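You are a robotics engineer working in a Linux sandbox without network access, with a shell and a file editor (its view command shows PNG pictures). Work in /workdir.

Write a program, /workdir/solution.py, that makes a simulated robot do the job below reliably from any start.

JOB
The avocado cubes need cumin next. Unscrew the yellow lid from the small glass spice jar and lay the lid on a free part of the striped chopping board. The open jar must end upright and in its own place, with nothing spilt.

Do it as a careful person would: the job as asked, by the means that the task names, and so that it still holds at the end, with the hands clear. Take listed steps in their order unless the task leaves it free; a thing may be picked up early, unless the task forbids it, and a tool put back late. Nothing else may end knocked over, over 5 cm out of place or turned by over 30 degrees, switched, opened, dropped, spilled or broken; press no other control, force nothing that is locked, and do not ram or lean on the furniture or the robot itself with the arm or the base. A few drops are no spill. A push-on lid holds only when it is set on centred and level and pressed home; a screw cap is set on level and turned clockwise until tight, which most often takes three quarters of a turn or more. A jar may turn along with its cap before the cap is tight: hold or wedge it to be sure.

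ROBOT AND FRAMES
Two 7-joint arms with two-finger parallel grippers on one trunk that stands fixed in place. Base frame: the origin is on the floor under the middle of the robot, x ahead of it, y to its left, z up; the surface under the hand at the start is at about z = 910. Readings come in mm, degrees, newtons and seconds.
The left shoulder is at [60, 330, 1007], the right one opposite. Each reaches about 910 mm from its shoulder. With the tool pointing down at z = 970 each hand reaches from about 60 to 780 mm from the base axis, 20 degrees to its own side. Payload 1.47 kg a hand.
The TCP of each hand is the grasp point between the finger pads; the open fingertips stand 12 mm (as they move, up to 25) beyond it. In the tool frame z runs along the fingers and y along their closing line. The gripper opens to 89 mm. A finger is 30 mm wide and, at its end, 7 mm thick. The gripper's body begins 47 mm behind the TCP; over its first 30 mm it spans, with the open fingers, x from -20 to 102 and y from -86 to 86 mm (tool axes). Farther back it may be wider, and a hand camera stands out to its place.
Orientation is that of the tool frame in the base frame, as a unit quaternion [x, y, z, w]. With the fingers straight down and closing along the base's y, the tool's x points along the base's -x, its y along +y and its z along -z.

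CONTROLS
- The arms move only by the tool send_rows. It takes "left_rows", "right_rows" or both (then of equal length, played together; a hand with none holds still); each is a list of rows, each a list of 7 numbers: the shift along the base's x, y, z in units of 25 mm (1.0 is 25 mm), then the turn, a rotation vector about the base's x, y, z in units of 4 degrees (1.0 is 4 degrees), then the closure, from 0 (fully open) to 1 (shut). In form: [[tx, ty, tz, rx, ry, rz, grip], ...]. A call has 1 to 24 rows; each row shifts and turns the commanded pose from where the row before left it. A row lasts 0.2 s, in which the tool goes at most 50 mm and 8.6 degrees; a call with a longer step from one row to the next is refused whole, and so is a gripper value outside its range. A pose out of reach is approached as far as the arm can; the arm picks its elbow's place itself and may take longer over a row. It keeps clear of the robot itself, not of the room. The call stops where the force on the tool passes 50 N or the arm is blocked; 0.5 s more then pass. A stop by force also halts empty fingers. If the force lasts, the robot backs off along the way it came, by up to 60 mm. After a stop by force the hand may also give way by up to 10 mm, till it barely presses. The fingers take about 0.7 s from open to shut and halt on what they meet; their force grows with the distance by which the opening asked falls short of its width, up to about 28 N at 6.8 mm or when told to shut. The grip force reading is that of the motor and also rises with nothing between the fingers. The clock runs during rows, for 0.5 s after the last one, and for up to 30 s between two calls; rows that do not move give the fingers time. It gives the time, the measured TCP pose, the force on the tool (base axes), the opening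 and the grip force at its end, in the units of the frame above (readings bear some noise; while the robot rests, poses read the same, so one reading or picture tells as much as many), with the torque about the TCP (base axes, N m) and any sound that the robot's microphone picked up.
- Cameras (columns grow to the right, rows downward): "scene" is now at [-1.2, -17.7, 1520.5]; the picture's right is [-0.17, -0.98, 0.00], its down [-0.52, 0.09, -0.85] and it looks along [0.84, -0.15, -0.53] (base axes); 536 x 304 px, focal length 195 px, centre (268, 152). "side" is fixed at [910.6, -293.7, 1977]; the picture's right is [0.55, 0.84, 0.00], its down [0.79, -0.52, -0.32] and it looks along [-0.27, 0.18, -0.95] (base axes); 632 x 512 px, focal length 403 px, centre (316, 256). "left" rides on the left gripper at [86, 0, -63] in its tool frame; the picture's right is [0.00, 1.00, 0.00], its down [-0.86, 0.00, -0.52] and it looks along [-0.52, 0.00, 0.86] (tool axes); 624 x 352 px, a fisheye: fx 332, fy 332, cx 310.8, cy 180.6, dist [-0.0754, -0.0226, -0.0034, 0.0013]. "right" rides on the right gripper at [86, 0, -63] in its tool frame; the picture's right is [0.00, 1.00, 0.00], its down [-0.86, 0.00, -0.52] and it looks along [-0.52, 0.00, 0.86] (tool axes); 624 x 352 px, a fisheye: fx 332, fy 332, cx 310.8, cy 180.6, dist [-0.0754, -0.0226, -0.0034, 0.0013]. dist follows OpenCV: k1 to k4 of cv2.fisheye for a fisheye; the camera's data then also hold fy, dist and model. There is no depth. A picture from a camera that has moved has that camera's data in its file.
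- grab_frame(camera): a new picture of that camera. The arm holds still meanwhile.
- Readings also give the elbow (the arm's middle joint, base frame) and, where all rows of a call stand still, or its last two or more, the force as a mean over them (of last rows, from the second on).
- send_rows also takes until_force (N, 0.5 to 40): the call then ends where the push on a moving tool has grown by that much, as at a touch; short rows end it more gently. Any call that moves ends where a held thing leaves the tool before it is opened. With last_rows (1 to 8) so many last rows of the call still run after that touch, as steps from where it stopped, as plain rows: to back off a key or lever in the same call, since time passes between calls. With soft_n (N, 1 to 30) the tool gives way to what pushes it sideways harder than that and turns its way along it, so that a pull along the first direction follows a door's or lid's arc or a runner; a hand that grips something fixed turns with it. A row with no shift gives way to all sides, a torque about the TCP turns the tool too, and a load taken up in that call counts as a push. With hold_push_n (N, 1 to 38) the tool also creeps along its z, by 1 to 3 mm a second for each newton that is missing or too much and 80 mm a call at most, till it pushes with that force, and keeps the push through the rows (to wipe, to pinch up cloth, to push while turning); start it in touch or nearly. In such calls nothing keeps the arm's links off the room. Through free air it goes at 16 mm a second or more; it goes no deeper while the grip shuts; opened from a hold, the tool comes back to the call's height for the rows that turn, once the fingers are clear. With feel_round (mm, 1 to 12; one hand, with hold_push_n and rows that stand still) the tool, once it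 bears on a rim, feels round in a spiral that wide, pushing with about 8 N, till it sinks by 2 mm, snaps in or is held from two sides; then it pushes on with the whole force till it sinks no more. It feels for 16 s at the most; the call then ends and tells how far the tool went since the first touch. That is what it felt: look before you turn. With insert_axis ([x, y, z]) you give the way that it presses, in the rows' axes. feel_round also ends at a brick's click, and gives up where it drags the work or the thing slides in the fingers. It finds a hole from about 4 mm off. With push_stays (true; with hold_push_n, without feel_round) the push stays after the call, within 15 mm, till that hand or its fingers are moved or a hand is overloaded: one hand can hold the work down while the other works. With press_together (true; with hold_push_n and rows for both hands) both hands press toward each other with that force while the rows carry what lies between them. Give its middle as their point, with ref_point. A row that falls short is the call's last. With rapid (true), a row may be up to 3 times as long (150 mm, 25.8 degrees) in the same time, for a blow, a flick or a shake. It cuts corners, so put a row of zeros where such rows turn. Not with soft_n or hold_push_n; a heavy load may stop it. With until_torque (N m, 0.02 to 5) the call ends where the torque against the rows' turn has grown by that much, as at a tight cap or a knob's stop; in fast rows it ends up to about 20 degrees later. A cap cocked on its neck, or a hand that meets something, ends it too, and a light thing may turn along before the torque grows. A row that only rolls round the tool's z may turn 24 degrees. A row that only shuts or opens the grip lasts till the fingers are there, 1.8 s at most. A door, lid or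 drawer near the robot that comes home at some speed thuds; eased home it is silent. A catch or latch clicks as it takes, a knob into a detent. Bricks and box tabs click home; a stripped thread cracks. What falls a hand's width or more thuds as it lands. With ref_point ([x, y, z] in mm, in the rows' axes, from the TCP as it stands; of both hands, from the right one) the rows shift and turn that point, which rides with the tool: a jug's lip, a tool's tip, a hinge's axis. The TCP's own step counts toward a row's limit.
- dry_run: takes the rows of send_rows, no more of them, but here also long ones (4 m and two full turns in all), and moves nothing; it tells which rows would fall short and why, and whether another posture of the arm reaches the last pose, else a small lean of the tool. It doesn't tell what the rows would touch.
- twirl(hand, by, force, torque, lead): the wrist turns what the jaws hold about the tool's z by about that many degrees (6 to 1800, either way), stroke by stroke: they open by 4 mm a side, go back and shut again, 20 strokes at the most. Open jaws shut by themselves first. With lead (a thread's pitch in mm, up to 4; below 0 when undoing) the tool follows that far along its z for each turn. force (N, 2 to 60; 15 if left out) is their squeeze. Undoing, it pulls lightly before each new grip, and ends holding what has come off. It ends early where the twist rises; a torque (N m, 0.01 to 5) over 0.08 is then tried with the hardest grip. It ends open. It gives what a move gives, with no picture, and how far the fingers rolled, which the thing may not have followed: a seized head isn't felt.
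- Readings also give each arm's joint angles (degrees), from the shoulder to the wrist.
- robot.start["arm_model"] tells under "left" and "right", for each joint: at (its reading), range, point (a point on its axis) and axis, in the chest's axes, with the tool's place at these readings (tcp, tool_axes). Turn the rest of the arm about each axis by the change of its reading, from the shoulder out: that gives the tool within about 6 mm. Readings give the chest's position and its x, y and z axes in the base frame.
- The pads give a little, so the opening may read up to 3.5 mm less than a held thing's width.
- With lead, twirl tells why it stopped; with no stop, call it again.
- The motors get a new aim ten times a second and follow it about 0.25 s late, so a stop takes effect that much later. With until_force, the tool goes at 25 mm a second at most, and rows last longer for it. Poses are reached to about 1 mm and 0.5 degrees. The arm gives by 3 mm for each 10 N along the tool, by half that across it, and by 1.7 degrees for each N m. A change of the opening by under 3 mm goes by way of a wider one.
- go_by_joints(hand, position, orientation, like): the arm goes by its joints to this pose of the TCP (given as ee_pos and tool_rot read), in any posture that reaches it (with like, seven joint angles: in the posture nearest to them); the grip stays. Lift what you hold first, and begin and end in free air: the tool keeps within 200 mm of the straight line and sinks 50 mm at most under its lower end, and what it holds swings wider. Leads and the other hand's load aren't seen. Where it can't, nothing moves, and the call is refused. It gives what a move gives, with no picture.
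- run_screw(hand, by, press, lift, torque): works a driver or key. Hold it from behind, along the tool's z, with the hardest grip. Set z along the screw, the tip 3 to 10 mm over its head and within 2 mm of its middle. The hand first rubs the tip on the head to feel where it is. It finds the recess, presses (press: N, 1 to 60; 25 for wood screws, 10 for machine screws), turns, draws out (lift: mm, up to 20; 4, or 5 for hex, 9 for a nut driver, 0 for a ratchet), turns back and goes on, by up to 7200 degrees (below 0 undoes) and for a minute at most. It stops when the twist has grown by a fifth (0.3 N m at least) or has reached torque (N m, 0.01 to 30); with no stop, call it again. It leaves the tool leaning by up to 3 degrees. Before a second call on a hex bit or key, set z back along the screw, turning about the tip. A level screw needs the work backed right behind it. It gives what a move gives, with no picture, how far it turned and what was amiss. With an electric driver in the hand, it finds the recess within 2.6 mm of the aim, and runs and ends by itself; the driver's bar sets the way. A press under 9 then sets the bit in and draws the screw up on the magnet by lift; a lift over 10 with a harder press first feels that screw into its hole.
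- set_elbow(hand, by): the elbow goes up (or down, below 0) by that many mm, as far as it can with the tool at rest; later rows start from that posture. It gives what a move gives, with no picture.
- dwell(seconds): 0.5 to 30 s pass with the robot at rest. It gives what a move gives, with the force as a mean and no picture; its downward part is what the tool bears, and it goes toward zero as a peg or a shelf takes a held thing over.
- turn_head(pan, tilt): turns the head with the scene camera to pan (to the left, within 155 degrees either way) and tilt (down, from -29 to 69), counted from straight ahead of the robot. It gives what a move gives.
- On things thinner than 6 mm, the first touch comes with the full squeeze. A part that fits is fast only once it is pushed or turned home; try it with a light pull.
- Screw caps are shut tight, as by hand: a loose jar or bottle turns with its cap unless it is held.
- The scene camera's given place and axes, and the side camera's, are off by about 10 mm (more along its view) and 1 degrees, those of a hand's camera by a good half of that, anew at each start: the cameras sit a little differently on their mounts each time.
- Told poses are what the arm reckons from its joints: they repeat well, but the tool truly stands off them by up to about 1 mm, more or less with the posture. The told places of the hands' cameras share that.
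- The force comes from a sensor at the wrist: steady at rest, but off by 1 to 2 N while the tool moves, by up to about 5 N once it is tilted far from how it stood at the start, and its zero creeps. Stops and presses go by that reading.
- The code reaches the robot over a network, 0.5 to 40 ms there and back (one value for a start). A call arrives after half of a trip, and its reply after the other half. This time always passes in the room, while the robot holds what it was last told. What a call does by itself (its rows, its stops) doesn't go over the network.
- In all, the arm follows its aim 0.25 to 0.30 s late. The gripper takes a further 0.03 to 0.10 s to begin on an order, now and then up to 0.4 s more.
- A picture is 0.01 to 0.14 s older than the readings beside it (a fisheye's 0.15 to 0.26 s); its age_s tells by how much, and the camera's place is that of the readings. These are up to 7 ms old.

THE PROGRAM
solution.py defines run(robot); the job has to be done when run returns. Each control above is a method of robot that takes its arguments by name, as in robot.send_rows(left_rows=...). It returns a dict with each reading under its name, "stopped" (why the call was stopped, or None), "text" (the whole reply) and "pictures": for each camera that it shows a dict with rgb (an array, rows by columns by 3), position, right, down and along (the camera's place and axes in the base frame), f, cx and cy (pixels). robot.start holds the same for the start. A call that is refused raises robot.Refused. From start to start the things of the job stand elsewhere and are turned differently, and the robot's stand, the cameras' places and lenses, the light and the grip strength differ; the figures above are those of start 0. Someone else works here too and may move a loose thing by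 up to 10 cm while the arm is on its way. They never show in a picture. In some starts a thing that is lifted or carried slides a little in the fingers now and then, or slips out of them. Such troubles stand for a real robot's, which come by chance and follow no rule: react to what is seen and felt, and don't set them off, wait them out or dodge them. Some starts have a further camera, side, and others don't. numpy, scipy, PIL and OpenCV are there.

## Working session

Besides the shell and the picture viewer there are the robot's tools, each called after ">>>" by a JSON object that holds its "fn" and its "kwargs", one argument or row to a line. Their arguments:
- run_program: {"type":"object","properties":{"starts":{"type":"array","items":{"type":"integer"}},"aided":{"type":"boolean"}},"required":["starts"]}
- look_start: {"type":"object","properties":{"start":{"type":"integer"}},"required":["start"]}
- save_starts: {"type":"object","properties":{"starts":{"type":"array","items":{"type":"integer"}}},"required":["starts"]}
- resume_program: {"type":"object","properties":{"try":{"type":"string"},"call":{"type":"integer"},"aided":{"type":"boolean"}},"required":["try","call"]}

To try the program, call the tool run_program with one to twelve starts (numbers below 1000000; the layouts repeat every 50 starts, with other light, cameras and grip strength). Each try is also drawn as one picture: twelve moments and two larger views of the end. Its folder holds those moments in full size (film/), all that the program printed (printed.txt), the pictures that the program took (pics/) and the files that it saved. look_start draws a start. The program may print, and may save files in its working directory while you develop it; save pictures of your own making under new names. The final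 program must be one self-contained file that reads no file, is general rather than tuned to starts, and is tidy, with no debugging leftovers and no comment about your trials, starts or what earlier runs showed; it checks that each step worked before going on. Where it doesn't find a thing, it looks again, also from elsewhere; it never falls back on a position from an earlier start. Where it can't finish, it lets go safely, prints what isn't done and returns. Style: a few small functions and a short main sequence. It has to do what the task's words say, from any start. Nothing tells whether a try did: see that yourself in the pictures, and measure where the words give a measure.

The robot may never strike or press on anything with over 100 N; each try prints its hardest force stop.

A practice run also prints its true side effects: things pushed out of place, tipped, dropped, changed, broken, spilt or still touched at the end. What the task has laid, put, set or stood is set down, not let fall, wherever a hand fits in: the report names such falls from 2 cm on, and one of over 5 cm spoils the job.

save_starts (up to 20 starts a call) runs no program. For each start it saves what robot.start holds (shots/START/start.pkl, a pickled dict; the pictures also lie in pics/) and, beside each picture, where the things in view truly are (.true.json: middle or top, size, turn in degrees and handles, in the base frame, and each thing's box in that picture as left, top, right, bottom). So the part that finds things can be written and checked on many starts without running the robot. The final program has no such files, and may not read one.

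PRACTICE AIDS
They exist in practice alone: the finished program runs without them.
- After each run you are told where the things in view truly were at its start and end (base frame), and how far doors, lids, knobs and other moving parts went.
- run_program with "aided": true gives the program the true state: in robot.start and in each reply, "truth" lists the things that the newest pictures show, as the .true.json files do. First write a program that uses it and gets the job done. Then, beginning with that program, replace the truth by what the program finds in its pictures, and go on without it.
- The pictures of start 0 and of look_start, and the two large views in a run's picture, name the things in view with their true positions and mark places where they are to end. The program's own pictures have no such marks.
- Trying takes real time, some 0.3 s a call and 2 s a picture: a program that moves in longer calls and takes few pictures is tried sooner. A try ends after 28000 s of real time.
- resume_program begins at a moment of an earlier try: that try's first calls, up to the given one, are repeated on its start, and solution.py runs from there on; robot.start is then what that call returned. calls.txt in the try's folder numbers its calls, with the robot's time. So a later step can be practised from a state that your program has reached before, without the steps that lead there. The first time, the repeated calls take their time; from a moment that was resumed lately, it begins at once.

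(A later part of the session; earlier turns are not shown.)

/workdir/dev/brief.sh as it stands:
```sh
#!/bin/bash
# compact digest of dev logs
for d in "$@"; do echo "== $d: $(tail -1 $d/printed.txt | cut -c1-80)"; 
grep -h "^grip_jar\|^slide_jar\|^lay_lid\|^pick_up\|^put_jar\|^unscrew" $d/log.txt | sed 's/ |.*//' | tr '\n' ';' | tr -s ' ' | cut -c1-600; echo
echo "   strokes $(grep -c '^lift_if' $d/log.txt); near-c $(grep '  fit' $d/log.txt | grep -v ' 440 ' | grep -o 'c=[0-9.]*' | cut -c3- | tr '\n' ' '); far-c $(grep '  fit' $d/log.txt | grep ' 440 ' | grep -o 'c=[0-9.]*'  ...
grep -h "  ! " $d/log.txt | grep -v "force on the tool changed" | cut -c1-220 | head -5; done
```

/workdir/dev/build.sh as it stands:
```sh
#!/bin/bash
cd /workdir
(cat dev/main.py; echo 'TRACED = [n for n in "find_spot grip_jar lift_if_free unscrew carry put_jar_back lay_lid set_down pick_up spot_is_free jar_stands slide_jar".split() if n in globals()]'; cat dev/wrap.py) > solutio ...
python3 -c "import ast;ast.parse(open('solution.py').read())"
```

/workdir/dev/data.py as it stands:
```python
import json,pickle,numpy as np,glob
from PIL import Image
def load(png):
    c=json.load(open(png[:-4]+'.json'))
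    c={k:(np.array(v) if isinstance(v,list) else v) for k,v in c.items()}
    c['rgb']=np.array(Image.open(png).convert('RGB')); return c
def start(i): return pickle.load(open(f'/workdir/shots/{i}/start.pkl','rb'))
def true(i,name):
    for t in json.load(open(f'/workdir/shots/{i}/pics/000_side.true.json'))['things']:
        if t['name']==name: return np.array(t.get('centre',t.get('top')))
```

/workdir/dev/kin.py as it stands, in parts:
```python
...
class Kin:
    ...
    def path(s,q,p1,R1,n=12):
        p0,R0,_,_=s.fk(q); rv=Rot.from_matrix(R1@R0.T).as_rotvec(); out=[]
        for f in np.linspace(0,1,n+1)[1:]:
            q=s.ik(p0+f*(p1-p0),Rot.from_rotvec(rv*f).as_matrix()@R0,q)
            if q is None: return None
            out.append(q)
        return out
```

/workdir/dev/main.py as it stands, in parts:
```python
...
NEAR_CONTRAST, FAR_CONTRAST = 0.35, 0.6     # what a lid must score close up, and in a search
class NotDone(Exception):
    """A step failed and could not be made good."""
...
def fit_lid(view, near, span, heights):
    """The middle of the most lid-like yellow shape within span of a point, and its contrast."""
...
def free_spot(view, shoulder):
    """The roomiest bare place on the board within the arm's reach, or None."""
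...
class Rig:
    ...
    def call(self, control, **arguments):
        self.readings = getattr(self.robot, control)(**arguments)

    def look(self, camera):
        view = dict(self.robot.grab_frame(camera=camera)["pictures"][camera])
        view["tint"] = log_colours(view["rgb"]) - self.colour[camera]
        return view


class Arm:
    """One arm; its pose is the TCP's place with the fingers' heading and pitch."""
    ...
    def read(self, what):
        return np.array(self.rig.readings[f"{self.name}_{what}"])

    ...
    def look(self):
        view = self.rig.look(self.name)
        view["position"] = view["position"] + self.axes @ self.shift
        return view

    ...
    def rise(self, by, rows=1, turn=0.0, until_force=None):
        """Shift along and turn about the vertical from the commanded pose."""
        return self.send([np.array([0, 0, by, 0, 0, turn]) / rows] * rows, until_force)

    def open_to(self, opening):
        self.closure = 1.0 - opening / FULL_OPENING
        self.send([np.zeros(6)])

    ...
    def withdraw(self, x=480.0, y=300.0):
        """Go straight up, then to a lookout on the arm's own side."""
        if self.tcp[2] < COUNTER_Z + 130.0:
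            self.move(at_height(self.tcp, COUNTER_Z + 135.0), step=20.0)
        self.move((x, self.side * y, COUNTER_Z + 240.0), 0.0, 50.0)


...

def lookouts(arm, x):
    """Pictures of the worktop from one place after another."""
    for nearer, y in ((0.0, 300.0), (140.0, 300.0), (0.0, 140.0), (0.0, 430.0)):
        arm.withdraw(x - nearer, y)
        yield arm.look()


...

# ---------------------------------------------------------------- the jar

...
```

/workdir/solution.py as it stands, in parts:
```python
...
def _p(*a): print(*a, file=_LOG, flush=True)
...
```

View /workdir/runs/017_start51/film.png

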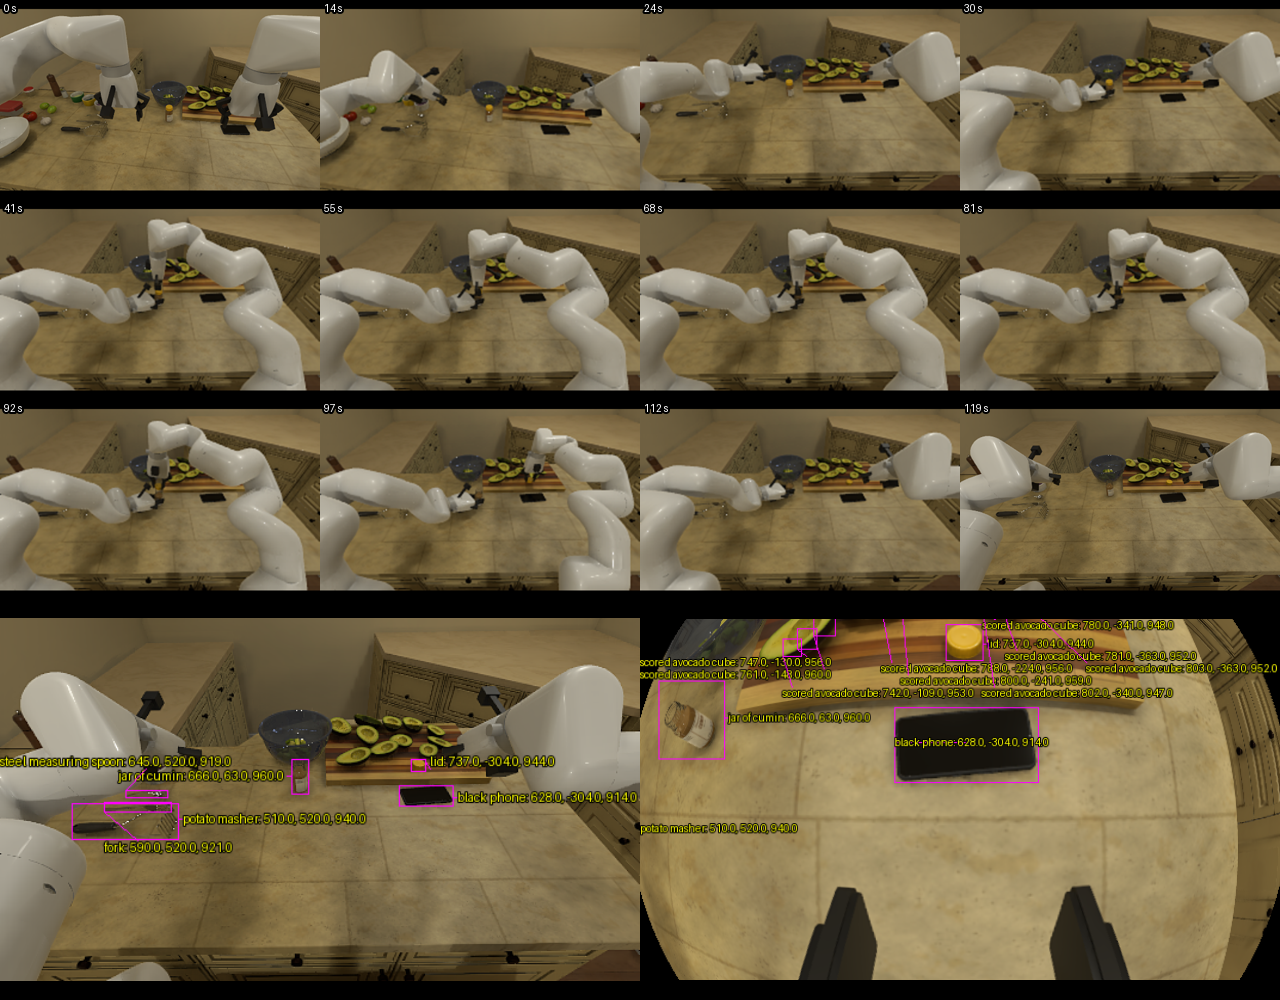

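>>> {"fn": "run_program", "kwargs": {
  "starts": [60,61,62,63,64,65,66,67,68,69,8,1],
  "aided": true
}}

```text
start 60: the program ran to its end; ended at 112 s after 75 calls; force stops 0; side effects: none; picture: runs/018_start60/film.png
truly, at the start (base frame, mm): jar of cumin middle [385.0, -59.0, 960.0], turned -170.0 degrees; chopping board top [847.0, -185.0, 935.0], turned -90.0 degrees; lid middle [385.0, -59.0, 1004.0], turned -170.0 degrees; black phone middle [628.0, -204.0, 914.0], turned -85.0 degrees; third worktop cupboard drawer middle [435.0, 160.0, 761.0], slid to 0.0 (shut 0.0, open 340.0); scored avocado cube middle [744.0, 14.0, 951.0], turned 103.0 degrees; scored avocado cube middle [742.0, -9.0, 953.0], turned 103.0 degrees; scored avocado cube middle [755.0, 40.0, 950.0], turned 103.0 degrees
truly, at the end (base frame, mm): jar of cumin middle [385.0, -59.0, 960.0], turned -170.0 degrees; chopping board top [847.0, -185.0, 935.0], turned -90.0 degrees; black phone middle [628.0, -204.0, 914.0], turned -85.0 degrees; lid middle [737.0, -330.0, 944.0], turned 179.0 degrees; scored avocado cube middle [781.0, -263.0, 952.0], turned -177.0 degrees; scored avocado cube middle [780.0, -241.0, 948.0], turned -177.0 degrees; scored avocado cube middle [803.0, -263.0, 952.0], turned -177.0 degrees; small avocado half middle [800.0, -250.0, 950.0], turned -177.0 degrees; scored avocado cube middle [802.0, -240.0, 947.0], turned -177.0 degrees; potato masher middle [510.0, 620.0, 940.0], turned -90.0 degrees; fourth worktop cupboard drawer middle [435.0, -320.0, 761.0], slid to 0.0 (shut 0.0, open 340.0); fork middle [590.0, 620.0, 921.0], turned -90.0 degrees; scored avocado cube middle [822.0, -259.0, 953.0], turned -177.0 degrees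; avocado cube middle [805.0, 210.0, 940.0], turned -99.0 degrees; scored avocado cube middle [822.0, -239.0, 950.0], turned -177.0 degrees; avocado cube middle [816.0, 239.0, 939.0], turned -88.0 degrees
truly, parts that move: third worktop cupboard drawer slides from 0 (shut) to 340 (open) mm: 0 at the start, 0 to 0 on the way, 0 at the end; fourth worktop cupboard drawer slides from 0 (shut) to 340 (open) mm: 0 at the start, 0 to 0 on the way, 0 at the end
Done: the jar stands open and its lid lies on the board.

start 61: the program ran to its end; ended at 111 s after 76 calls; force stops 0; side effects: none; picture: runs/018_start61/film.png
truly, at the start (base frame, mm): jar of cumin middle [450.0, 122.0, 960.0], turned 180.0 degrees; chopping board top [897.0, -185.0, 935.0], turned -90.0 degrees; lid middle [450.0, 122.0, 1004.0], turned 180.0 degrees; black phone middle [678.0, -204.0, 914.0], turned -85.0 degrees
truly, at the end (base frame, mm): jar of cumin middle [450.0, 121.0, 960.0], turned 180.0 degrees; chopping board top [897.0, -185.0, 935.0], turned -90.0 degrees; black phone middle [678.0, -204.0, 914.0], turned -85.0 degrees; lid middle [790.0, -330.0, 944.0], turned 160.0 degrees; fourth worktop cupboard drawer middle [485.0, -320.0, 761.0], slid to 0.0 (shut 0.0, open 340.0); potato masher middle [560.0, 620.0, 940.0], turned -90.0 degrees; scored avocado cube middle [831.0, -263.0, 952.0], turned -177.0 degrees; fork middle [640.0, 620.0, 921.0], turned -90.0 degrees; scored avocado cube middle [830.0, -241.0, 948.0], turned -177.0 degrees; third worktop cupboard drawer middle [485.0, 160.0, 761.0], slid to 0.0 (shut 0.0, open 340.0); dab of avocado pulp middle [822.0, 174.0, 938.0], turned -90.0 degrees; scored avocado cube middle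 [853.0, -263.0, 952.0], turned -177.0 degrees; small avocado half middle [850.0, -250.0, 950.0], turned -177.0 degrees; scored avocado cube middle [852.0, -240.0, 947.0], turned -177.0 degrees; steel measuring spoon middle [695.0, 620.0, 919.0], turned -90.0 degrees; avocado cube middle [855.0, 210.0, 940.0], turned -99.0 degrees
truly, parts that move: fourth worktop cupboard drawer slides from 0 (shut) to 340 (open) mm: 0 at the start, 0 to 0 on the way, 0 at the end; third worktop cupboard drawer slides from 0 (shut) to 340 (open) mm: 0 at the start, 0 to 0 on the way, 0 at the end
Done: the jar stands open and its lid lies on the board.

start 62: the program ran to its end; ended at 121 s after 77 calls; force stops 0; side effects: none; picture: runs/018_start62/film.png
truly, at the start (base frame, mm): jar of cumin middle [554.0, 70.0, 960.0], turned -106.0 degrees; chopping board top [897.0, -185.0, 935.0], turned -90.0 degrees; lid middle [554.0, 70.0, 1004.0], turned -106.0 degrees; third worktop cupboard drawer middle [485.0, 160.0, 761.0], slid to 0.0 (shut 0.0, open 340.0)
truly, at the end (base frame, mm): jar of cumin middle [556.0, 70.0, 960.0], turned -107.0 degrees; chopping board top [897.0, -185.0, 935.0], turned -90.0 degrees; black phone middle [678.0, -204.0, 914.0], turned -85.0 degrees; lid middle [780.0, -331.0, 944.0], turned -129.0 degrees; fourth worktop cupboard drawer middle [485.0, -320.0, 761.0], slid to 0.0 (shut 0.0, open 340.0); potato masher middle [560.0, 620.0, 940.0], turned -90.0 degrees; scored avocado cube middle [831.0, -263.0, 952.0], turned -177.0 degrees; scored avocado cube middle [830.0, -241.0, 948.0], turned -177.0 degrees; third worktop cupboard drawer middle [485.0, 160.0, 761.0], slid to 0.0 (shut 0.0, open 340.0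); dab of avocado pulp middle [822.0, 174.0, 938.0], turned -90.0 degrees; scored avocado cube middle [853.0, -263.0, 952.0], turned -177.0 degrees; small avocado half middle [850.0, -250.0, 950.0], turned -177.0 degrees; scored avocado cube middle [852.0, -240.0, 947.0], turned -177.0 degrees; scored avocado cube middle [872.0, -259.0, 953.0], turned -177.0 degrees; avocado cube middle [855.0, 210.0, 940.0], turned -99.0 degrees; scored avocado cube middle [872.0, -239.0, 950.0], turned -177.0 degrees
truly, parts that move: third worktop cupboard drawer slides from 0 (shut) to 340 (open) mm: 0 at the start, 0 to 0 on the way, 0 at the end; fourth worktop cupboard drawer slides from 0 (shut) to 340 (open) mm: 0 at the start, 0 to 0 on the way, 0 at the end
Done: the jar stands open and its lid lies on the board.

start 63: the program ran to its end; ended at 108 s after 75 calls; force stops 0; side effects: none; picture: runs/018_start63/film.png
truly, at the start (base frame, mm): jar of cumin middle [512.0, -232.0, 960.0], turned 37.0 degrees; chopping board top [847.0, -185.0, 935.0], turned -90.0 degrees; lid middle [512.0, -232.0, 1004.0], turned 37.0 degrees; black phone middle [628.0, -204.0, 914.0], turned -85.0 degrees; fourth worktop cupboard drawer middle [435.0, -320.0, 761.0], slid to 0.0 (shut 0.0, open 340.0)
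truly, at the end (base frame, mm): jar of cumin middle [512.0, -232.0, 960.0], turned 38.0 degrees; chopping board top [847.0, -185.0, 935.0], turned -90.0 degrees; black phone middle [628.0, -204.0, 914.0], turned -85.0 degrees; lid middle [732.0, -330.0, 944.0], turned 43.0 degrees; scored avocado cube middle [781.0, -263.0, 952.0], turned -177.0 degrees; scored avocado cube middle [780.0, -241.0, 948.0], turned -177.0 degrees; scored avocado cube middle [803.0, -263.0, 952.0], turned -177.0 degrees; small avocado half middle [800.0, -250.0, 950.0], turned -177.0 degrees; scored avocado cube middle [802.0, -240.0, 947.0], turned -177.0 degrees; potato masher middle [510.0, 620.0, 940.0], turned -90.0 degrees; fourth worktop cupboard drawer middle [435.0, -320.0, 761.0], slid to 0.0 (shut 0.0, open 340.0); scored avocado cube middle [822.0, -259.0, 953.0], turned -177.0 degrees; fork middle [590.0, 620.0, 921.0], turned -90.0 degrees; scored avocado cube middle [822.0, -239.0, 950.0], turned -177.0 degrees; scored avocado cube middle [824.0, -316.0, 949.0], turned 53.0 degrees; scored avocado cube middle [788.0, -124.0, 956.0], turned 97.0 degrees
truly, parts that move: fourth worktop cupboard drawer slides from 0 (shut) to 340 (open) mm: 0 at the start, 0 to 0 on the way, 0 at the end; third worktop cupboard drawer slides from 0 (shut) to 340 (open) mm: 0 at the start, 0 to 0 on the way, 0 at the end
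Done: the jar stands open and its lid lies on the board.

start 64: the program ran to its end; ended at 128 s after 79 calls; force stops 0; side effects: none; picture: runs/018_start64/film.png
truly, at the start (base frame, mm): jar of cumin middle [651.0, 172.0, 960.0], turned -139.0 degrees; chopping board top [847.0, -235.0, 935.0], turned -90.0 degrees; lid middle [651.0, 172.0, 1004.0], turned -139.0 degrees; black phone middle [628.0, -254.0, 914.0], turned -85.0 degrees
truly, at the end (base frame, mm): jar of cumin middle [652.0, 172.0, 960.0], turned -139.0 degrees; chopping board top [847.0, -235.0, 935.0], turned -90.0 degrees; black phone middle [628.0, -254.0, 914.0], turned -85.0 degrees; lid middle [739.0, -362.0, 944.0], turned -179.0 degrees; potato masher middle [510.0, 570.0, 940.0], turned -90.0 degrees; fork middle [590.0, 570.0, 921.0], turned -90.0 degrees; scored avocado cube middle [781.0, -313.0, 952.0], turned -177.0 degrees; scored avocado cube middle [780.0, -291.0, 948.0], turned -177.0 degrees; scored avocado cube middle [803.0, -313.0, 952.0], turned -177.0 degrees; small avocado half middle [800.0, -300.0, 950.0], turned -177.0 degrees; scored avocado cube middle [802.0, -290.0, 947.0], turned -177.0 degrees; steel measuring spoon middle [645.0, 570.0, 919.0], turned -90.0 degrees; scored avocado cube middle [788.0, -174.0, 956.0], turned 97.0 degrees; scored avocado cube middle [800.0, -191.0, 959.0], turned 97.0 degrees; scored avocado cube middle [822.0, -309.0, 953.0], turned -177.0 degrees; scored avocado cube middle [822.0, -289.0, 950.0], turned -177.0 degrees
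truly, parts that move: third worktop cupboard drawer slides from 0 (shut) to 340 (open) mm: 0 at the start, 0 to 0 on the way, 0 at the end
Done: the jar stands open and its lid lies on the board.

start 65: the program ran to its end; ended at 112 s after 75 calls; force stops 0; side effects: none; picture: runs/018_start65/film.png
truly, at the start (base frame, mm): jar of cumin middle [455.0, 67.0, 960.0], turned 112.0 degrees; chopping board top [847.0, -285.0, 935.0], turned -90.0 degrees; lid middle [455.0, 67.0, 1004.0], turned 112.0 degrees; black phone middle [628.0, -304.0, 914.0], turned -85.0 degrees
truly, at the end (base frame, mm): jar of cumin middle [456.0, 67.0, 960.0], turned 112.0 degrees; chopping board top [847.0, -285.0, 935.0], turned -90.0 degrees; black phone middle [628.0, -304.0, 914.0], turned -85.0 degrees; potato masher middle [510.0, 520.0, 940.0], turned -90.0 degrees; fork middle [590.0, 520.0, 921.0], turned -90.0 degrees; lid middle [736.0, -304.0, 944.0], turned 102.0 degrees; steel measuring spoon middle [645.0, 520.0, 919.0], turned -90.0 degrees; scored avocado cube middle [780.0, -341.0, 948.0], turned -177.0 degrees; scored avocado cube middle [781.0, -363.0, 952.0], turned -177.0 degrees; scored avocado cube middle [747.0, -130.0, 956.0], turned 103.0 degrees; scored avocado cube middle [788.0, -224.0, 956.0], turned 97.0 degrees; scored avocado cube middle [761.0, -148.0, 960.0], turned 103.0 degrees; scored avocado cube middle [800.0, -241.0, 959.0], turned 97.0 degrees; scored avocado cube middle [742.0, -109.0, 953.0], turned 103.0 degrees; scored avocado cube middle [802.0, -340.0, 947.0], turned -177.0 degrees; scored avocado cube middle [803.0, -363.0, 952.0], turned -177.0 degrees
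truly, parts that move: third worktop cupboard drawer slides from 0 (shut) to 340 (open) mm: 0 at the start, 0 to 0 on the way, 0 at the end
Done: the jar stands open and its lid lies on the board.

start 66: the program ran to its end; ended at 122 s after 77 calls; force stops 0; side effects: none; picture: runs/018_start66/film.png
truly, at the start (base frame, mm): jar of cumin middle [614.0, 123.0, 960.0], turned 90.0 degrees; chopping board top [847.0, -235.0, 935.0], turned -90.0 degrees; lid middle [614.0, 123.0, 1004.0], turned 90.0 degrees; black phone middle [628.0, -254.0, 914.0], turned -85.0 degrees
truly, at the end (base frame, mm): jar of cumin middle [616.0, 123.0, 960.0], turned 89.0 degrees; chopping board top [847.0, -235.0, 935.0], turned -90.0 degrees; black phone middle [628.0, -254.0, 914.0], turned -85.0 degrees; lid middle [735.0, -376.0, 944.0], turned 54.0 degrees; potato masher middle [510.0, 570.0, 940.0], turned -90.0 degrees; fork middle [590.0, 570.0, 921.0], turned -90.0 degrees; scored avocado cube middle [781.0, -313.0, 952.0], turned -177.0 degrees; scored avocado cube middle [780.0, -291.0, 948.0], turned -177.0 degrees; scored avocado cube middle [803.0, -313.0, 952.0], turned -177.0 degrees; small avocado half middle [800.0, -300.0, 950.0], turned -177.0 degrees; scored avocado cube middle [802.0, -290.0, 947.0], turned -177.0 degrees; steel measuring spoon middle [645.0, 570.0, 919.0], turned -90.0 degrees; scored avocado cube middle [788.0, -174.0, 956.0], turned 97.0 degrees; scored avocado cube middle [800.0, -191.0, 959.0], turned 97.0 degrees; scored avocado cube middle [822.0, -309.0, 953.0], turned -177.0 degrees; scored avocado cube middle [822.0, -289.0, 950.0], turned -177.0 degrees
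truly, parts that move: third worktop cupboard drawer slides from 0 (shut) to 340 (open) mm: 0 at the start, 0 to 0 on the way, 0 at the end
Done: the jar stands open and its lid lies on the board.

start 67: the program ran to its end; ended at 113 s after 76 calls; force stops 0; side effects: none; picture: runs/018_start67/film.png
truly, at the start (base frame, mm): jar of cumin middle [386.0, 74.0, 960.0], turned 91.0 degrees; chopping board top [847.0, -235.0, 935.0], turned -90.0 degrees; lid middle [386.0, 74.0, 1004.0], turned 91.0 degrees; black phone middle [628.0, -254.0, 914.0], turned -85.0 degrees
truly, at the end (base frame, mm): jar of cumin middle [387.0, 73.0, 960.0], turned 91.0 degrees; chopping board top [847.0, -235.0, 935.0], turned -90.0 degrees; black phone middle [628.0, -254.0, 914.0], turned -85.0 degrees; lid middle [735.0, -373.0, 944.0], turned 58.0 degrees; potato masher middle [510.0, 570.0, 940.0], turned -90.0 degrees; fork middle [590.0, 570.0, 921.0], turned -90.0 degrees; scored avocado cube middle [781.0, -313.0, 952.0], turned -177.0 degrees; scored avocado cube middle [780.0, -291.0, 948.0], turned -177.0 degrees; scored avocado cube middle [803.0, -313.0, 952.0], turned -177.0 degrees; small avocado half middle [800.0, -300.0, 950.0], turned -177.0 degrees; scored avocado cube middle [802.0, -290.0, 947.0], turned -177.0 degrees; steel measuring spoon middle [645.0, 570.0, 919.0], turned -90.0 degrees; scored avocado cube middle [788.0, -174.0, 956.0], turned 97.0 degrees; scored avocado cube middle [800.0, -191.0, 959.0], turned 97.0 degrees; scored avocado cube middle [822.0, -309.0, 953.0], turned -177.0 degrees; scored avocado cube middle [822.0, -289.0, 950.0], turned -177.0 degrees
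truly, parts that move: third worktop cupboard drawer slides from 0 (shut) to 340 (open) mm: 0 at the start, 0 to 0 on the way, 0 at the end
Done: the jar stands open and its lid lies on the board.

start 68: the program ran to its end; ended at 119 s after 81 calls; force stops 0; side effects: none; picture: runs/018_start68/film.png
truly, at the start (base frame, mm): jar of cumin middle [433.0, -226.0, 960.0], turned 28.0 degrees; chopping board top [847.0, -235.0, 935.0], turned -90.0 degrees; lid middle [433.0, -226.0, 1004.0], turned 28.0 degrees; black phone middle [628.0, -254.0, 914.0], turned -85.0 degrees; fourth worktop cupboard drawer middle [435.0, -370.0, 761.0], slid to 0.0 (shut 0.0, open 340.0)
truly, at the end (base frame, mm): jar of cumin middle [432.0, -226.0, 960.0], turned 28.0 degrees; chopping board top [847.0, -235.0, 935.0], turned -90.0 degrees; black phone middle [628.0, -254.0, 914.0], turned -85.0 degrees; lid middle [737.0, -382.0, 944.0], turned 36.0 degrees; potato masher middle [510.0, 570.0, 940.0], turned -90.0 degrees; fork middle [590.0, 570.0, 921.0], turned -90.0 degrees; scored avocado cube middle [781.0, -313.0, 952.0], turned -177.0 degrees; scored avocado cube middle [780.0, -291.0, 948.0], turned -177.0 degrees; scored avocado cube middle [803.0, -313.0, 952.0], turned -177.0 degrees; small avocado half middle [800.0, -300.0, 950.0], turned -177.0 degrees; scored avocado cube middle [802.0, -290.0, 947.0], turned -177.0 degrees; steel measuring spoon middle [645.0, 570.0, 919.0], turned -90.0 degrees; scored avocado cube middle [788.0, -174.0, 956.0], turned 97.0 degrees; scored avocado cube middle [800.0, -191.0, 959.0], turned 97.0 degrees; scored avocado cube middle [822.0, -309.0, 953.0], turned -177.0 degrees; scored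 avocado cube middle [822.0, -289.0, 950.0], turned -177.0 degrees
truly, parts that move: fourth worktop cupboard drawer slides from 0 (shut) to 340 (open) mm: 0 at the start, 0 to 0 on the way, 0 at the end; third worktop cupboard drawer slides from 0 (shut) to 340 (open) mm: 0 at the start, 0 to 0 on the way, 0 at the end
Done: the jar stands open and its lid lies on the board.

start 69: the program ran to its end; ended at 121 s after 78 calls; force stops 0; side effects: none; picture: runs/018_start69/film.png
truly, at the start (base frame, mm): jar of cumin middle [582.0, 169.0, 960.0], turned -10.0 degrees; chopping board top [847.0, -235.0, 935.0], turned -90.0 degrees; lid middle [582.0, 169.0, 1004.0], turned -10.0 degrees; potato masher middle [510.0, 570.0, 940.0], turned -90.0 degrees; black phone middle [628.0, -254.0, 914.0], turned -85.0 degrees; fork middle [590.0, 570.0, 921.0], turned -90.0 degrees; scored avocado cube middle [742.0, -59.0, 953.0], turned 103.0 degrees; third worktop cupboard drawer middle [435.0, 110.0, 761.0], slid to 0.0 (shut 0.0, open 340.0); scored avocado cube middle [747.0, -80.0, 956.0], turned 103.0 degrees; scored avocado cube middle [744.0, -36.0, 951.0], turned 103.0 degrees; scored avocado cube middle [761.0, -98.0, 960.0], turned 103.0 degrees; scored avocado cube middle [755.0, -10.0, 950.0], turned 103.0 degrees
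truly, at the end (base frame, mm): jar of cumin middle [583.0, 169.0, 960.0], turned -8.0 degrees; chopping board top [847.0, -235.0, 935.0], turned -90.0 degrees; black phone middle [628.0, -254.0, 914.0], turned -85.0 degrees; lid middle [731.0, -382.0, 944.0], turned -36.0 degrees; potato masher middle [510.0, 570.0, 940.0], turned -90.0 degrees; fork middle [590.0, 570.0, 921.0], turned -90.0 degrees; scored avocado cube middle [781.0, -313.0, 952.0], turned -177.0 degrees; scored avocado cube middle [780.0, -291.0, 948.0], turned -177.0 degrees; scored avocado cube middle [803.0, -313.0, 952.0], turned -177.0 degrees; small avocado half middle [800.0, -300.0, 950.0], turned -177.0 degrees; scored avocado cube middle [802.0, -290.0, 947.0], turned -177.0 degrees; steel measuring spoon middle [645.0, 570.0, 919.0], turned -90.0 degrees; scored avocado cube middle [788.0, -174.0, 956.0], turned 97.0 degrees; scored avocado cube middle [800.0, -191.0, 959.0], turned 97.0 degrees; scored avocado cube middle [822.0, -309.0, 953.0], turned -177.0 degrees; scored avocado cube middle [822.0, -289.0, 950.0], turned -177.0 degrees
truly, parts that move: third worktop cupboard drawer slides from 0 (shut) to 340 (open) mm: 0 at the start, 0 to 0 on the way, 0 at the end
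Done: the jar stands open and its lid lies on the board.

start 8: the program ran to its end; ended at 113 s after 77 calls; force stops 0; side effects: none; picture: runs/018_start8/film.png
truly, at the start (base frame, mm): jar of cumin middle [527.0, 135.0, 960.0], turned 118.0 degrees; chopping board top [847.0, -285.0, 935.0], turned -90.0 degrees; lid middle [527.0, 135.0, 1004.0], turned 118.0 degrees; potato masher middle [510.0, 520.0, 940.0], turned -90.0 degrees; third worktop cupboard drawer middle [435.0, 60.0, 761.0], slid to 0.0 (shut 0.0, open 340.0); black phone middle [628.0, -304.0, 914.0], turned -85.0 degrees
truly, at the end (base frame, mm): jar of cumin middle [528.0, 136.0, 960.0], turned 117.0 degrees; chopping board top [847.0, -285.0, 935.0], turned -90.0 degrees; black phone middle [628.0, -304.0, 914.0], turned -85.0 degrees; potato masher middle [510.0, 520.0, 940.0], turned -90.0 degrees; fork middle [590.0, 520.0, 921.0], turned -90.0 degrees; lid middle [741.0, -301.0, 944.0], turned 101.0 degrees; steel measuring spoon middle [645.0, 520.0, 919.0], turned -90.0 degrees; scored avocado cube middle [780.0, -341.0, 948.0], turned -177.0 degrees; scored avocado cube middle [781.0, -363.0, 952.0], turned -177.0 degrees; scored avocado cube middle [747.0, -130.0, 956.0], turned 103.0 degrees; scored avocado cube middle [788.0, -224.0, 956.0], turned 97.0 degrees; scored avocado cube middle [761.0, -148.0, 960.0], turned 103.0 degrees; scored avocado cube middle [800.0, -241.0, 959.0], turned 97.0 degrees; scored avocado cube middle [742.0, -109.0, 953.0], turned 103.0 degrees; scored avocado cube middle [802.0, -340.0, 947.0], turned -177.0 degrees; scored avocado cube middle [803.0, -363.0, 952.0], turned -177.0 degrees
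truly, parts that move: third worktop cupboard drawer slides from 0 (shut) to 340 (open) mm: 0 at the start, 0 to 0 on the way, 0 at the end
Done: the jar stands open and its lid lies on the board.

start 1: the program ran to its end; ended at 117 s after 77 calls; force stops 0; side effects: none; picture: runs/018_start1/film.png
truly, at the start (base frame, mm): jar of cumin middle [665.0, 63.0, 960.0], turned 11.0 degrees; chopping board top [847.0, -285.0, 935.0], turned -90.0 degrees; lid middle [665.0, 63.0, 1004.0], turned 11.0 degrees; black phone middle [628.0, -304.0, 914.0], turned -85.0 degrees; scored avocado cube middle [742.0, -109.0, 953.0], turned 103.0 degrees; scored avocado cube middle [747.0, -130.0, 956.0], turned 103.0 degrees; scored avocado cube middle [744.0, -86.0, 951.0], turned 103.0 degrees; scored avocado cube middle [761.0, -148.0, 960.0], turned 103.0 degrees; scored avocado cube middle [755.0, -60.0, 950.0], turned 103.0 degrees; scored avocado cube middle [765.0, -106.0, 950.0], turned 103.0 degrees; big avocado half middle [764.0, -103.0, 955.0], turned 103.0 degrees; scored avocado cube middle [770.0, -129.0, 952.0], turned 103.0 degrees
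truly, at the end (base frame, mm): jar of cumin middle [666.0, 62.0, 960.0], turned 12.0 degrees; chopping board top [847.0, -285.0, 935.0], turned -90.0 degrees; black phone middle [628.0, -304.0, 914.0], turned -85.0 degrees; potato masher middle [510.0, 520.0, 940.0], turned -90.0 degrees; fork middle [590.0, 520.0, 921.0], turned -90.0 degrees; lid middle [737.0, -303.0, 944.0], turned -4.0 degrees; steel measuring spoon middle [645.0, 520.0, 919.0], turned -90.0 degrees; scored avocado cube middle [780.0, -341.0, 948.0], turned -177.0 degrees; scored avocado cube middle [781.0, -363.0, 952.0], turned -177.0 degrees; scored avocado cube middle [747.0, -130.0, 956.0], turned 103.0 degrees; scored avocado cube middle [788.0, -224.0, 956.0], turned 97.0 degrees; scored avocado cube middle [761.0, -148.0, 960.0], turned 103.0 degrees; scored avocado cube middle [800.0, -241.0, 959.0], turned 97.0 degrees; scored avocado cube middle [742.0, -109.0, 953.0], turned 103.0 degrees; scored avocado cube middle [802.0, -340.0, 947.0], turned -177.0 degrees; scored avocado cube middle [803.0, -363.0, 952.0], turned -177.0 degrees
truly, parts that move: third worktop cupboard drawer slides from 0 (shut) to 340 (open) mm: 0 at the start, 0 to 0 on the way, 0 at the end
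Done: the jar stands open and its lid lies on the board.
```

```bash
cd /workdir && dev/brief.sh runs/018_start* | grep -v "^$\|^grip_jar\|^==" ; cut -c1-170 runs/018_start68/log.txt | head -16; grep -h "^carry\|^set_down\|^lift_if_free.*True" runs/018_start8/log.txt runs/018_start1/log.txt | cut -c1-130
```

```text
   strokes 4; near-c 0.64 0.68 0.60 0.62 0.88 ; far-c 0.84 0.72 0.85 
   strokes 4; near-c 0.88 1.00 1.03 0.58 0.79 ; far-c 0.27 0.40 0.63 
   strokes 4; near-c 0.62 0.82 0.77 0.89 0.72 ; far-c 0.43 0.43 0.70 
   strokes 4; near-c 0.63 0.91 0.81 0.88 0.88 ; far-c 0.79 0.85 0.71 
   strokes 4; near-c 0.90 1.00 1.07 0.66 0.86 ; far-c 0.78 0.31 0.08 
   strokes 4; near-c 0.62 0.74 0.62 0.88 0.79 ; far-c 0.19 0.65 0.79 
   strokes 4; near-c 0.70 0.90 0.71 0.91 0.84 ; far-c 0.80 0.82 0.72 
   strokes 4; near-c 0.64 0.86 0.68 0.78 0.77 ; far-c 0.65 0.70 0.82 
   strokes 4; near-c 0.78 0.96 1.01 0.86 0.83 ; far-c 0.40 0.36 0.73 
   strokes 4; near-c 0.89 1.01 1.07 0.73 0.80 ; far-c 0.25 0.39 0.05 0.72 0.32 0.09 
   strokes 4; near-c 0.65 0.70 0.66 0.91 0.88 ; far-c 0.47 0.84 0.75 
   strokes 4; near-c 0.69 0.77 0.70 0.87 0.81 ; far-c 0.54 0.81 0.75 
find_spot t=7 -> [ 738. -382.  935.] | right [ 640.1 -301.3 1148.5   -0.2   50.2] w88.8 F[-0.3  0.   0.7] q[-36 -10  37 113   6  35  -1]
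  fit 3 right 440 [ 706. -123. 1004.] c=0.25 err [273. 103.   0.] tilt 0
  fit 3 left 440 [ 713.3   86.5 1004. ] c=0.39 err [280.3 312.5   0. ] tilt 0
  fit 3 scene 440 [ 704.1 -256.4 1004. ] c=0.05 err [271.1 -30.4   0. ] tilt 0
  fit 6 right 440 [ 431.6 -230.1 1004. ] c=0.72 err [-1.4 -4.1  0. ] tilt 0
  fit 6 left 440 [ 634.6   84.9 1004. ] c=0.32 err [201.6 310.9   0. ] tilt 0
  fit 6 scene 440 [ 703.8 -255.7 1004. ] c=0.09 err [270.8 -29.7   0. ] tilt 0
  joints 31.4 [433.7, -120.4, 1093.1] [  26.   -1.    9.  122.   94.   54. -118.] [99.0, 302.2, 1301.1]
  fit 7 left 60 [ 431.7 -227.  1004. ] c=0.89 err [-1.3 -1.   0. ] tilt 0
  fit 8 left 60 [ 432.8 -225.1 1004. ] c=1.01 err [-0.2  0.9  0. ] tilt 0
  fit 9 left 60 [ 431.7 -227.1 1004. ] c=1.07 err [-1.3 -1.1  0. ] tilt 0
grip_jar t=37 -> [ 431.7 -227.1 1004. ] | left [ 431.6 -216.7  951.9  -91.4   15.1] w42.9 F[ 0.1 -0.1  0.4] q[  34   23   12  112  110   46 -139]
slide_jar t=37 -> [ 431.7 -227.1 1004. ] | left [ 431.6 -216.7  951.9  -91.4   15.1] w42.9 F[ 0.1 -0.1  0.4] q[  34   23   12  112  110   46 -139]
  fit 10 right 24 [ 431.  -227.1 1004. ] c=0.73 err [-1.  -1.1 -1. ] tilt 0
lift_if_free t=56 -> False | right [ 431.1 -228.  1022.   -51.4   89.7] w38.9 F[ 2.5 -2.  -1.1] q[-44 -30  49 125  22  77  47]
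lift_if_free t=68 -> False | right [ 431.3 -226.9 1023.2  -51.4   89.8] w38.9 F[ 0.1  0.2 -2. ] q[-44 -30  49 125  23  77  47]
lift_if_free t=87 -> True | right [ 507.5  107.7 1053.   -17.1   90.3] w38.8 F[0.3 0.2 0.1] q[ 25  39  37  54 -22  94  71]
carry t=92 -> True | right [ 689.6 -305.8  981.5    2.1   85.4] w38.8 F[-0.4  0.   0.3] q[-22  32  35  78 -19  72  11]
carry t=94 -> True | right [ 741.4 -301.1  979.8    2.5   85.9] w38.8 F[-0.1  0.3  0. ] q[-13  47  31  53 -23  82   9]
set_down t=98 -> True | right [ 736.1 -301.2 1023.1    2.5   85.9] w53.9 F[-0.1  0.3  0.6] q[-10  47  30  44 -22  89   8]
lift_if_free t=90 -> True | right [ 586.1    9.3 1052.4  -19.5   89.6] w39.2 F[ 0.   0.  -0.3] q[24 35 16 56 -9 91 56]
carry t=94 -> True | right [ 687.2 -307.   981.5    2.1   86.8] w38.9 F[ 0.1 -0.1 -0.1] q[-8 29 14 76 -7 72  4]
carry t=96 -> True | right [ 737.4 -302.7  981.3    2.7   86.7] w38.9 F[-0.1  0.1  0. ] q[-4 44 12 53 -9 81  3]
set_down t=100 -> True | right [ 733.1 -303.  1021.2    2.8   86.6] w54.0 F[ 0.   0.  -0.1] q[-3 44 12 45 -8 88  3]
```

```bash
cd /workdir && python3 - <<'E'
s=open('dev/main.py').read()
old=s[s.index('def lookouts'):s.index('# ---------------------------------------------------------------- the jar')]
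new='''def lookouts(arm, places):
    """Pictures of the worktop from one place after another on the arm's own side."""
    for x, y in places:
        arm.withdraw(x, y)
        yield arm.look()


def find_spot(arm):
    for view in lookouts(arm, ((640, 300), (500, 300), (640, 140), (640, 430))):
        spot = free_spot(view, arm.shoulder)
        if spot is not None:
            return spot
    raise NotDone("no free part of the board was found within reach")


def find_lid(rig, heights):
    """Search the whole worktop for the lid, with the hands' cameras and the head's."""
    middle, places = np.array([560.0, -40.0]), ((450, 270), (620, 270), (330, 250), (480, 140), (480, 450))
    rig.call("turn_head", pan=0.0, tilt=42.0)
    for views in zip(lookouts(rig.right, places), lookouts(rig.left, places)):
        fits = [fit_lid(view, middle, 440, heights) for view in (*views, rig.look("scene"))]
        lid, contrast = max(fits, key=lambda fit: fit[1])
        if contrast > FAR_CONTRAST:
            rig.left.withdraw(480.0, max(300.0, lid[1] + 260.0))
            rig.right.withdraw(480.0, max(300.0, 220.0 - lid[1]))
            return lid
    raise NotDone("the lid was not found")


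'''
s=s.replace(old,new)
open('dev/main.py','w').write(s)
E
cat > dev/fault.py <<'E'

# ---- development only: let go of the lid once, to test the recovery
_F = {"armed": False, "done": False}
_lift1 = lift_if_free
def lift_if_free(turner, unloaded):
    free = _lift1(turner, unloaded)
    if free and not _F["done"]:
        _F["armed"] = True
        _F["at"] = WHEN[int(abs(turner.rig.robot.start["left_ee_pos"][0] * 10)) % len(WHEN)]
        if _F["at"] < 0:
            turner.rise(_F["at"]); _drop(turner); return False
    return free
def _drop(arm):
    _F["armed"], _F["done"] = False, True
    arm.open_to(46.0); arm.open_to(0.0)
    _p("DROPPED at", _F["at"], arm.tcp)
_send1 = Arm.send
def _send(self, steps, until_force=None):
    if self.name == "right" and _F["armed"] and len(steps) > 8:
        _F["armed"] = False
        _send1(self, list(steps)[:max(1, int(_F["at"] * len(steps)))], until_force)
        _drop(self)
        return False
    return _send1(self, steps, until_force)
Arm.send = _send
E
cat > dev/buildf.sh <<'E'
#!/bin/bash
cd /workdir; dev/build.sh; (echo "WHEN = $1"; cat dev/fault.py) >> solution.py
E
chmod +x dev/buildf.sh; dev/buildf.sh "[-15.0, 0.0, 0.08, 0.15, 0.3, 0.6, 0.95]"
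python3 - <<'E'
import sys; sys.path.insert(0,'/workdir/dev')
from data import *
W=[-15.0, 0.0, 0.08, 0.15, 0.3, 0.6, 0.95]
print({i:W[int(abs(start(i)['left_ee_pos'][0]*10))%7] for i in range(20)})
E
```

```text
{0: 0.15, 1: 0.15, 2: -15.0, 3: 0.15, 4: 0.0, 5: 0.15, 6: 0.0, 7: 0.95, 8: 0.08, 9: -15.0, 10: 0.15, 11: -15.0, 12: 0.95, 13: 0.6, 14: 0.6, 15: 0.3, 16: 0.3, 17: 0.15, 18: 0.6, 19: 0.08}
```

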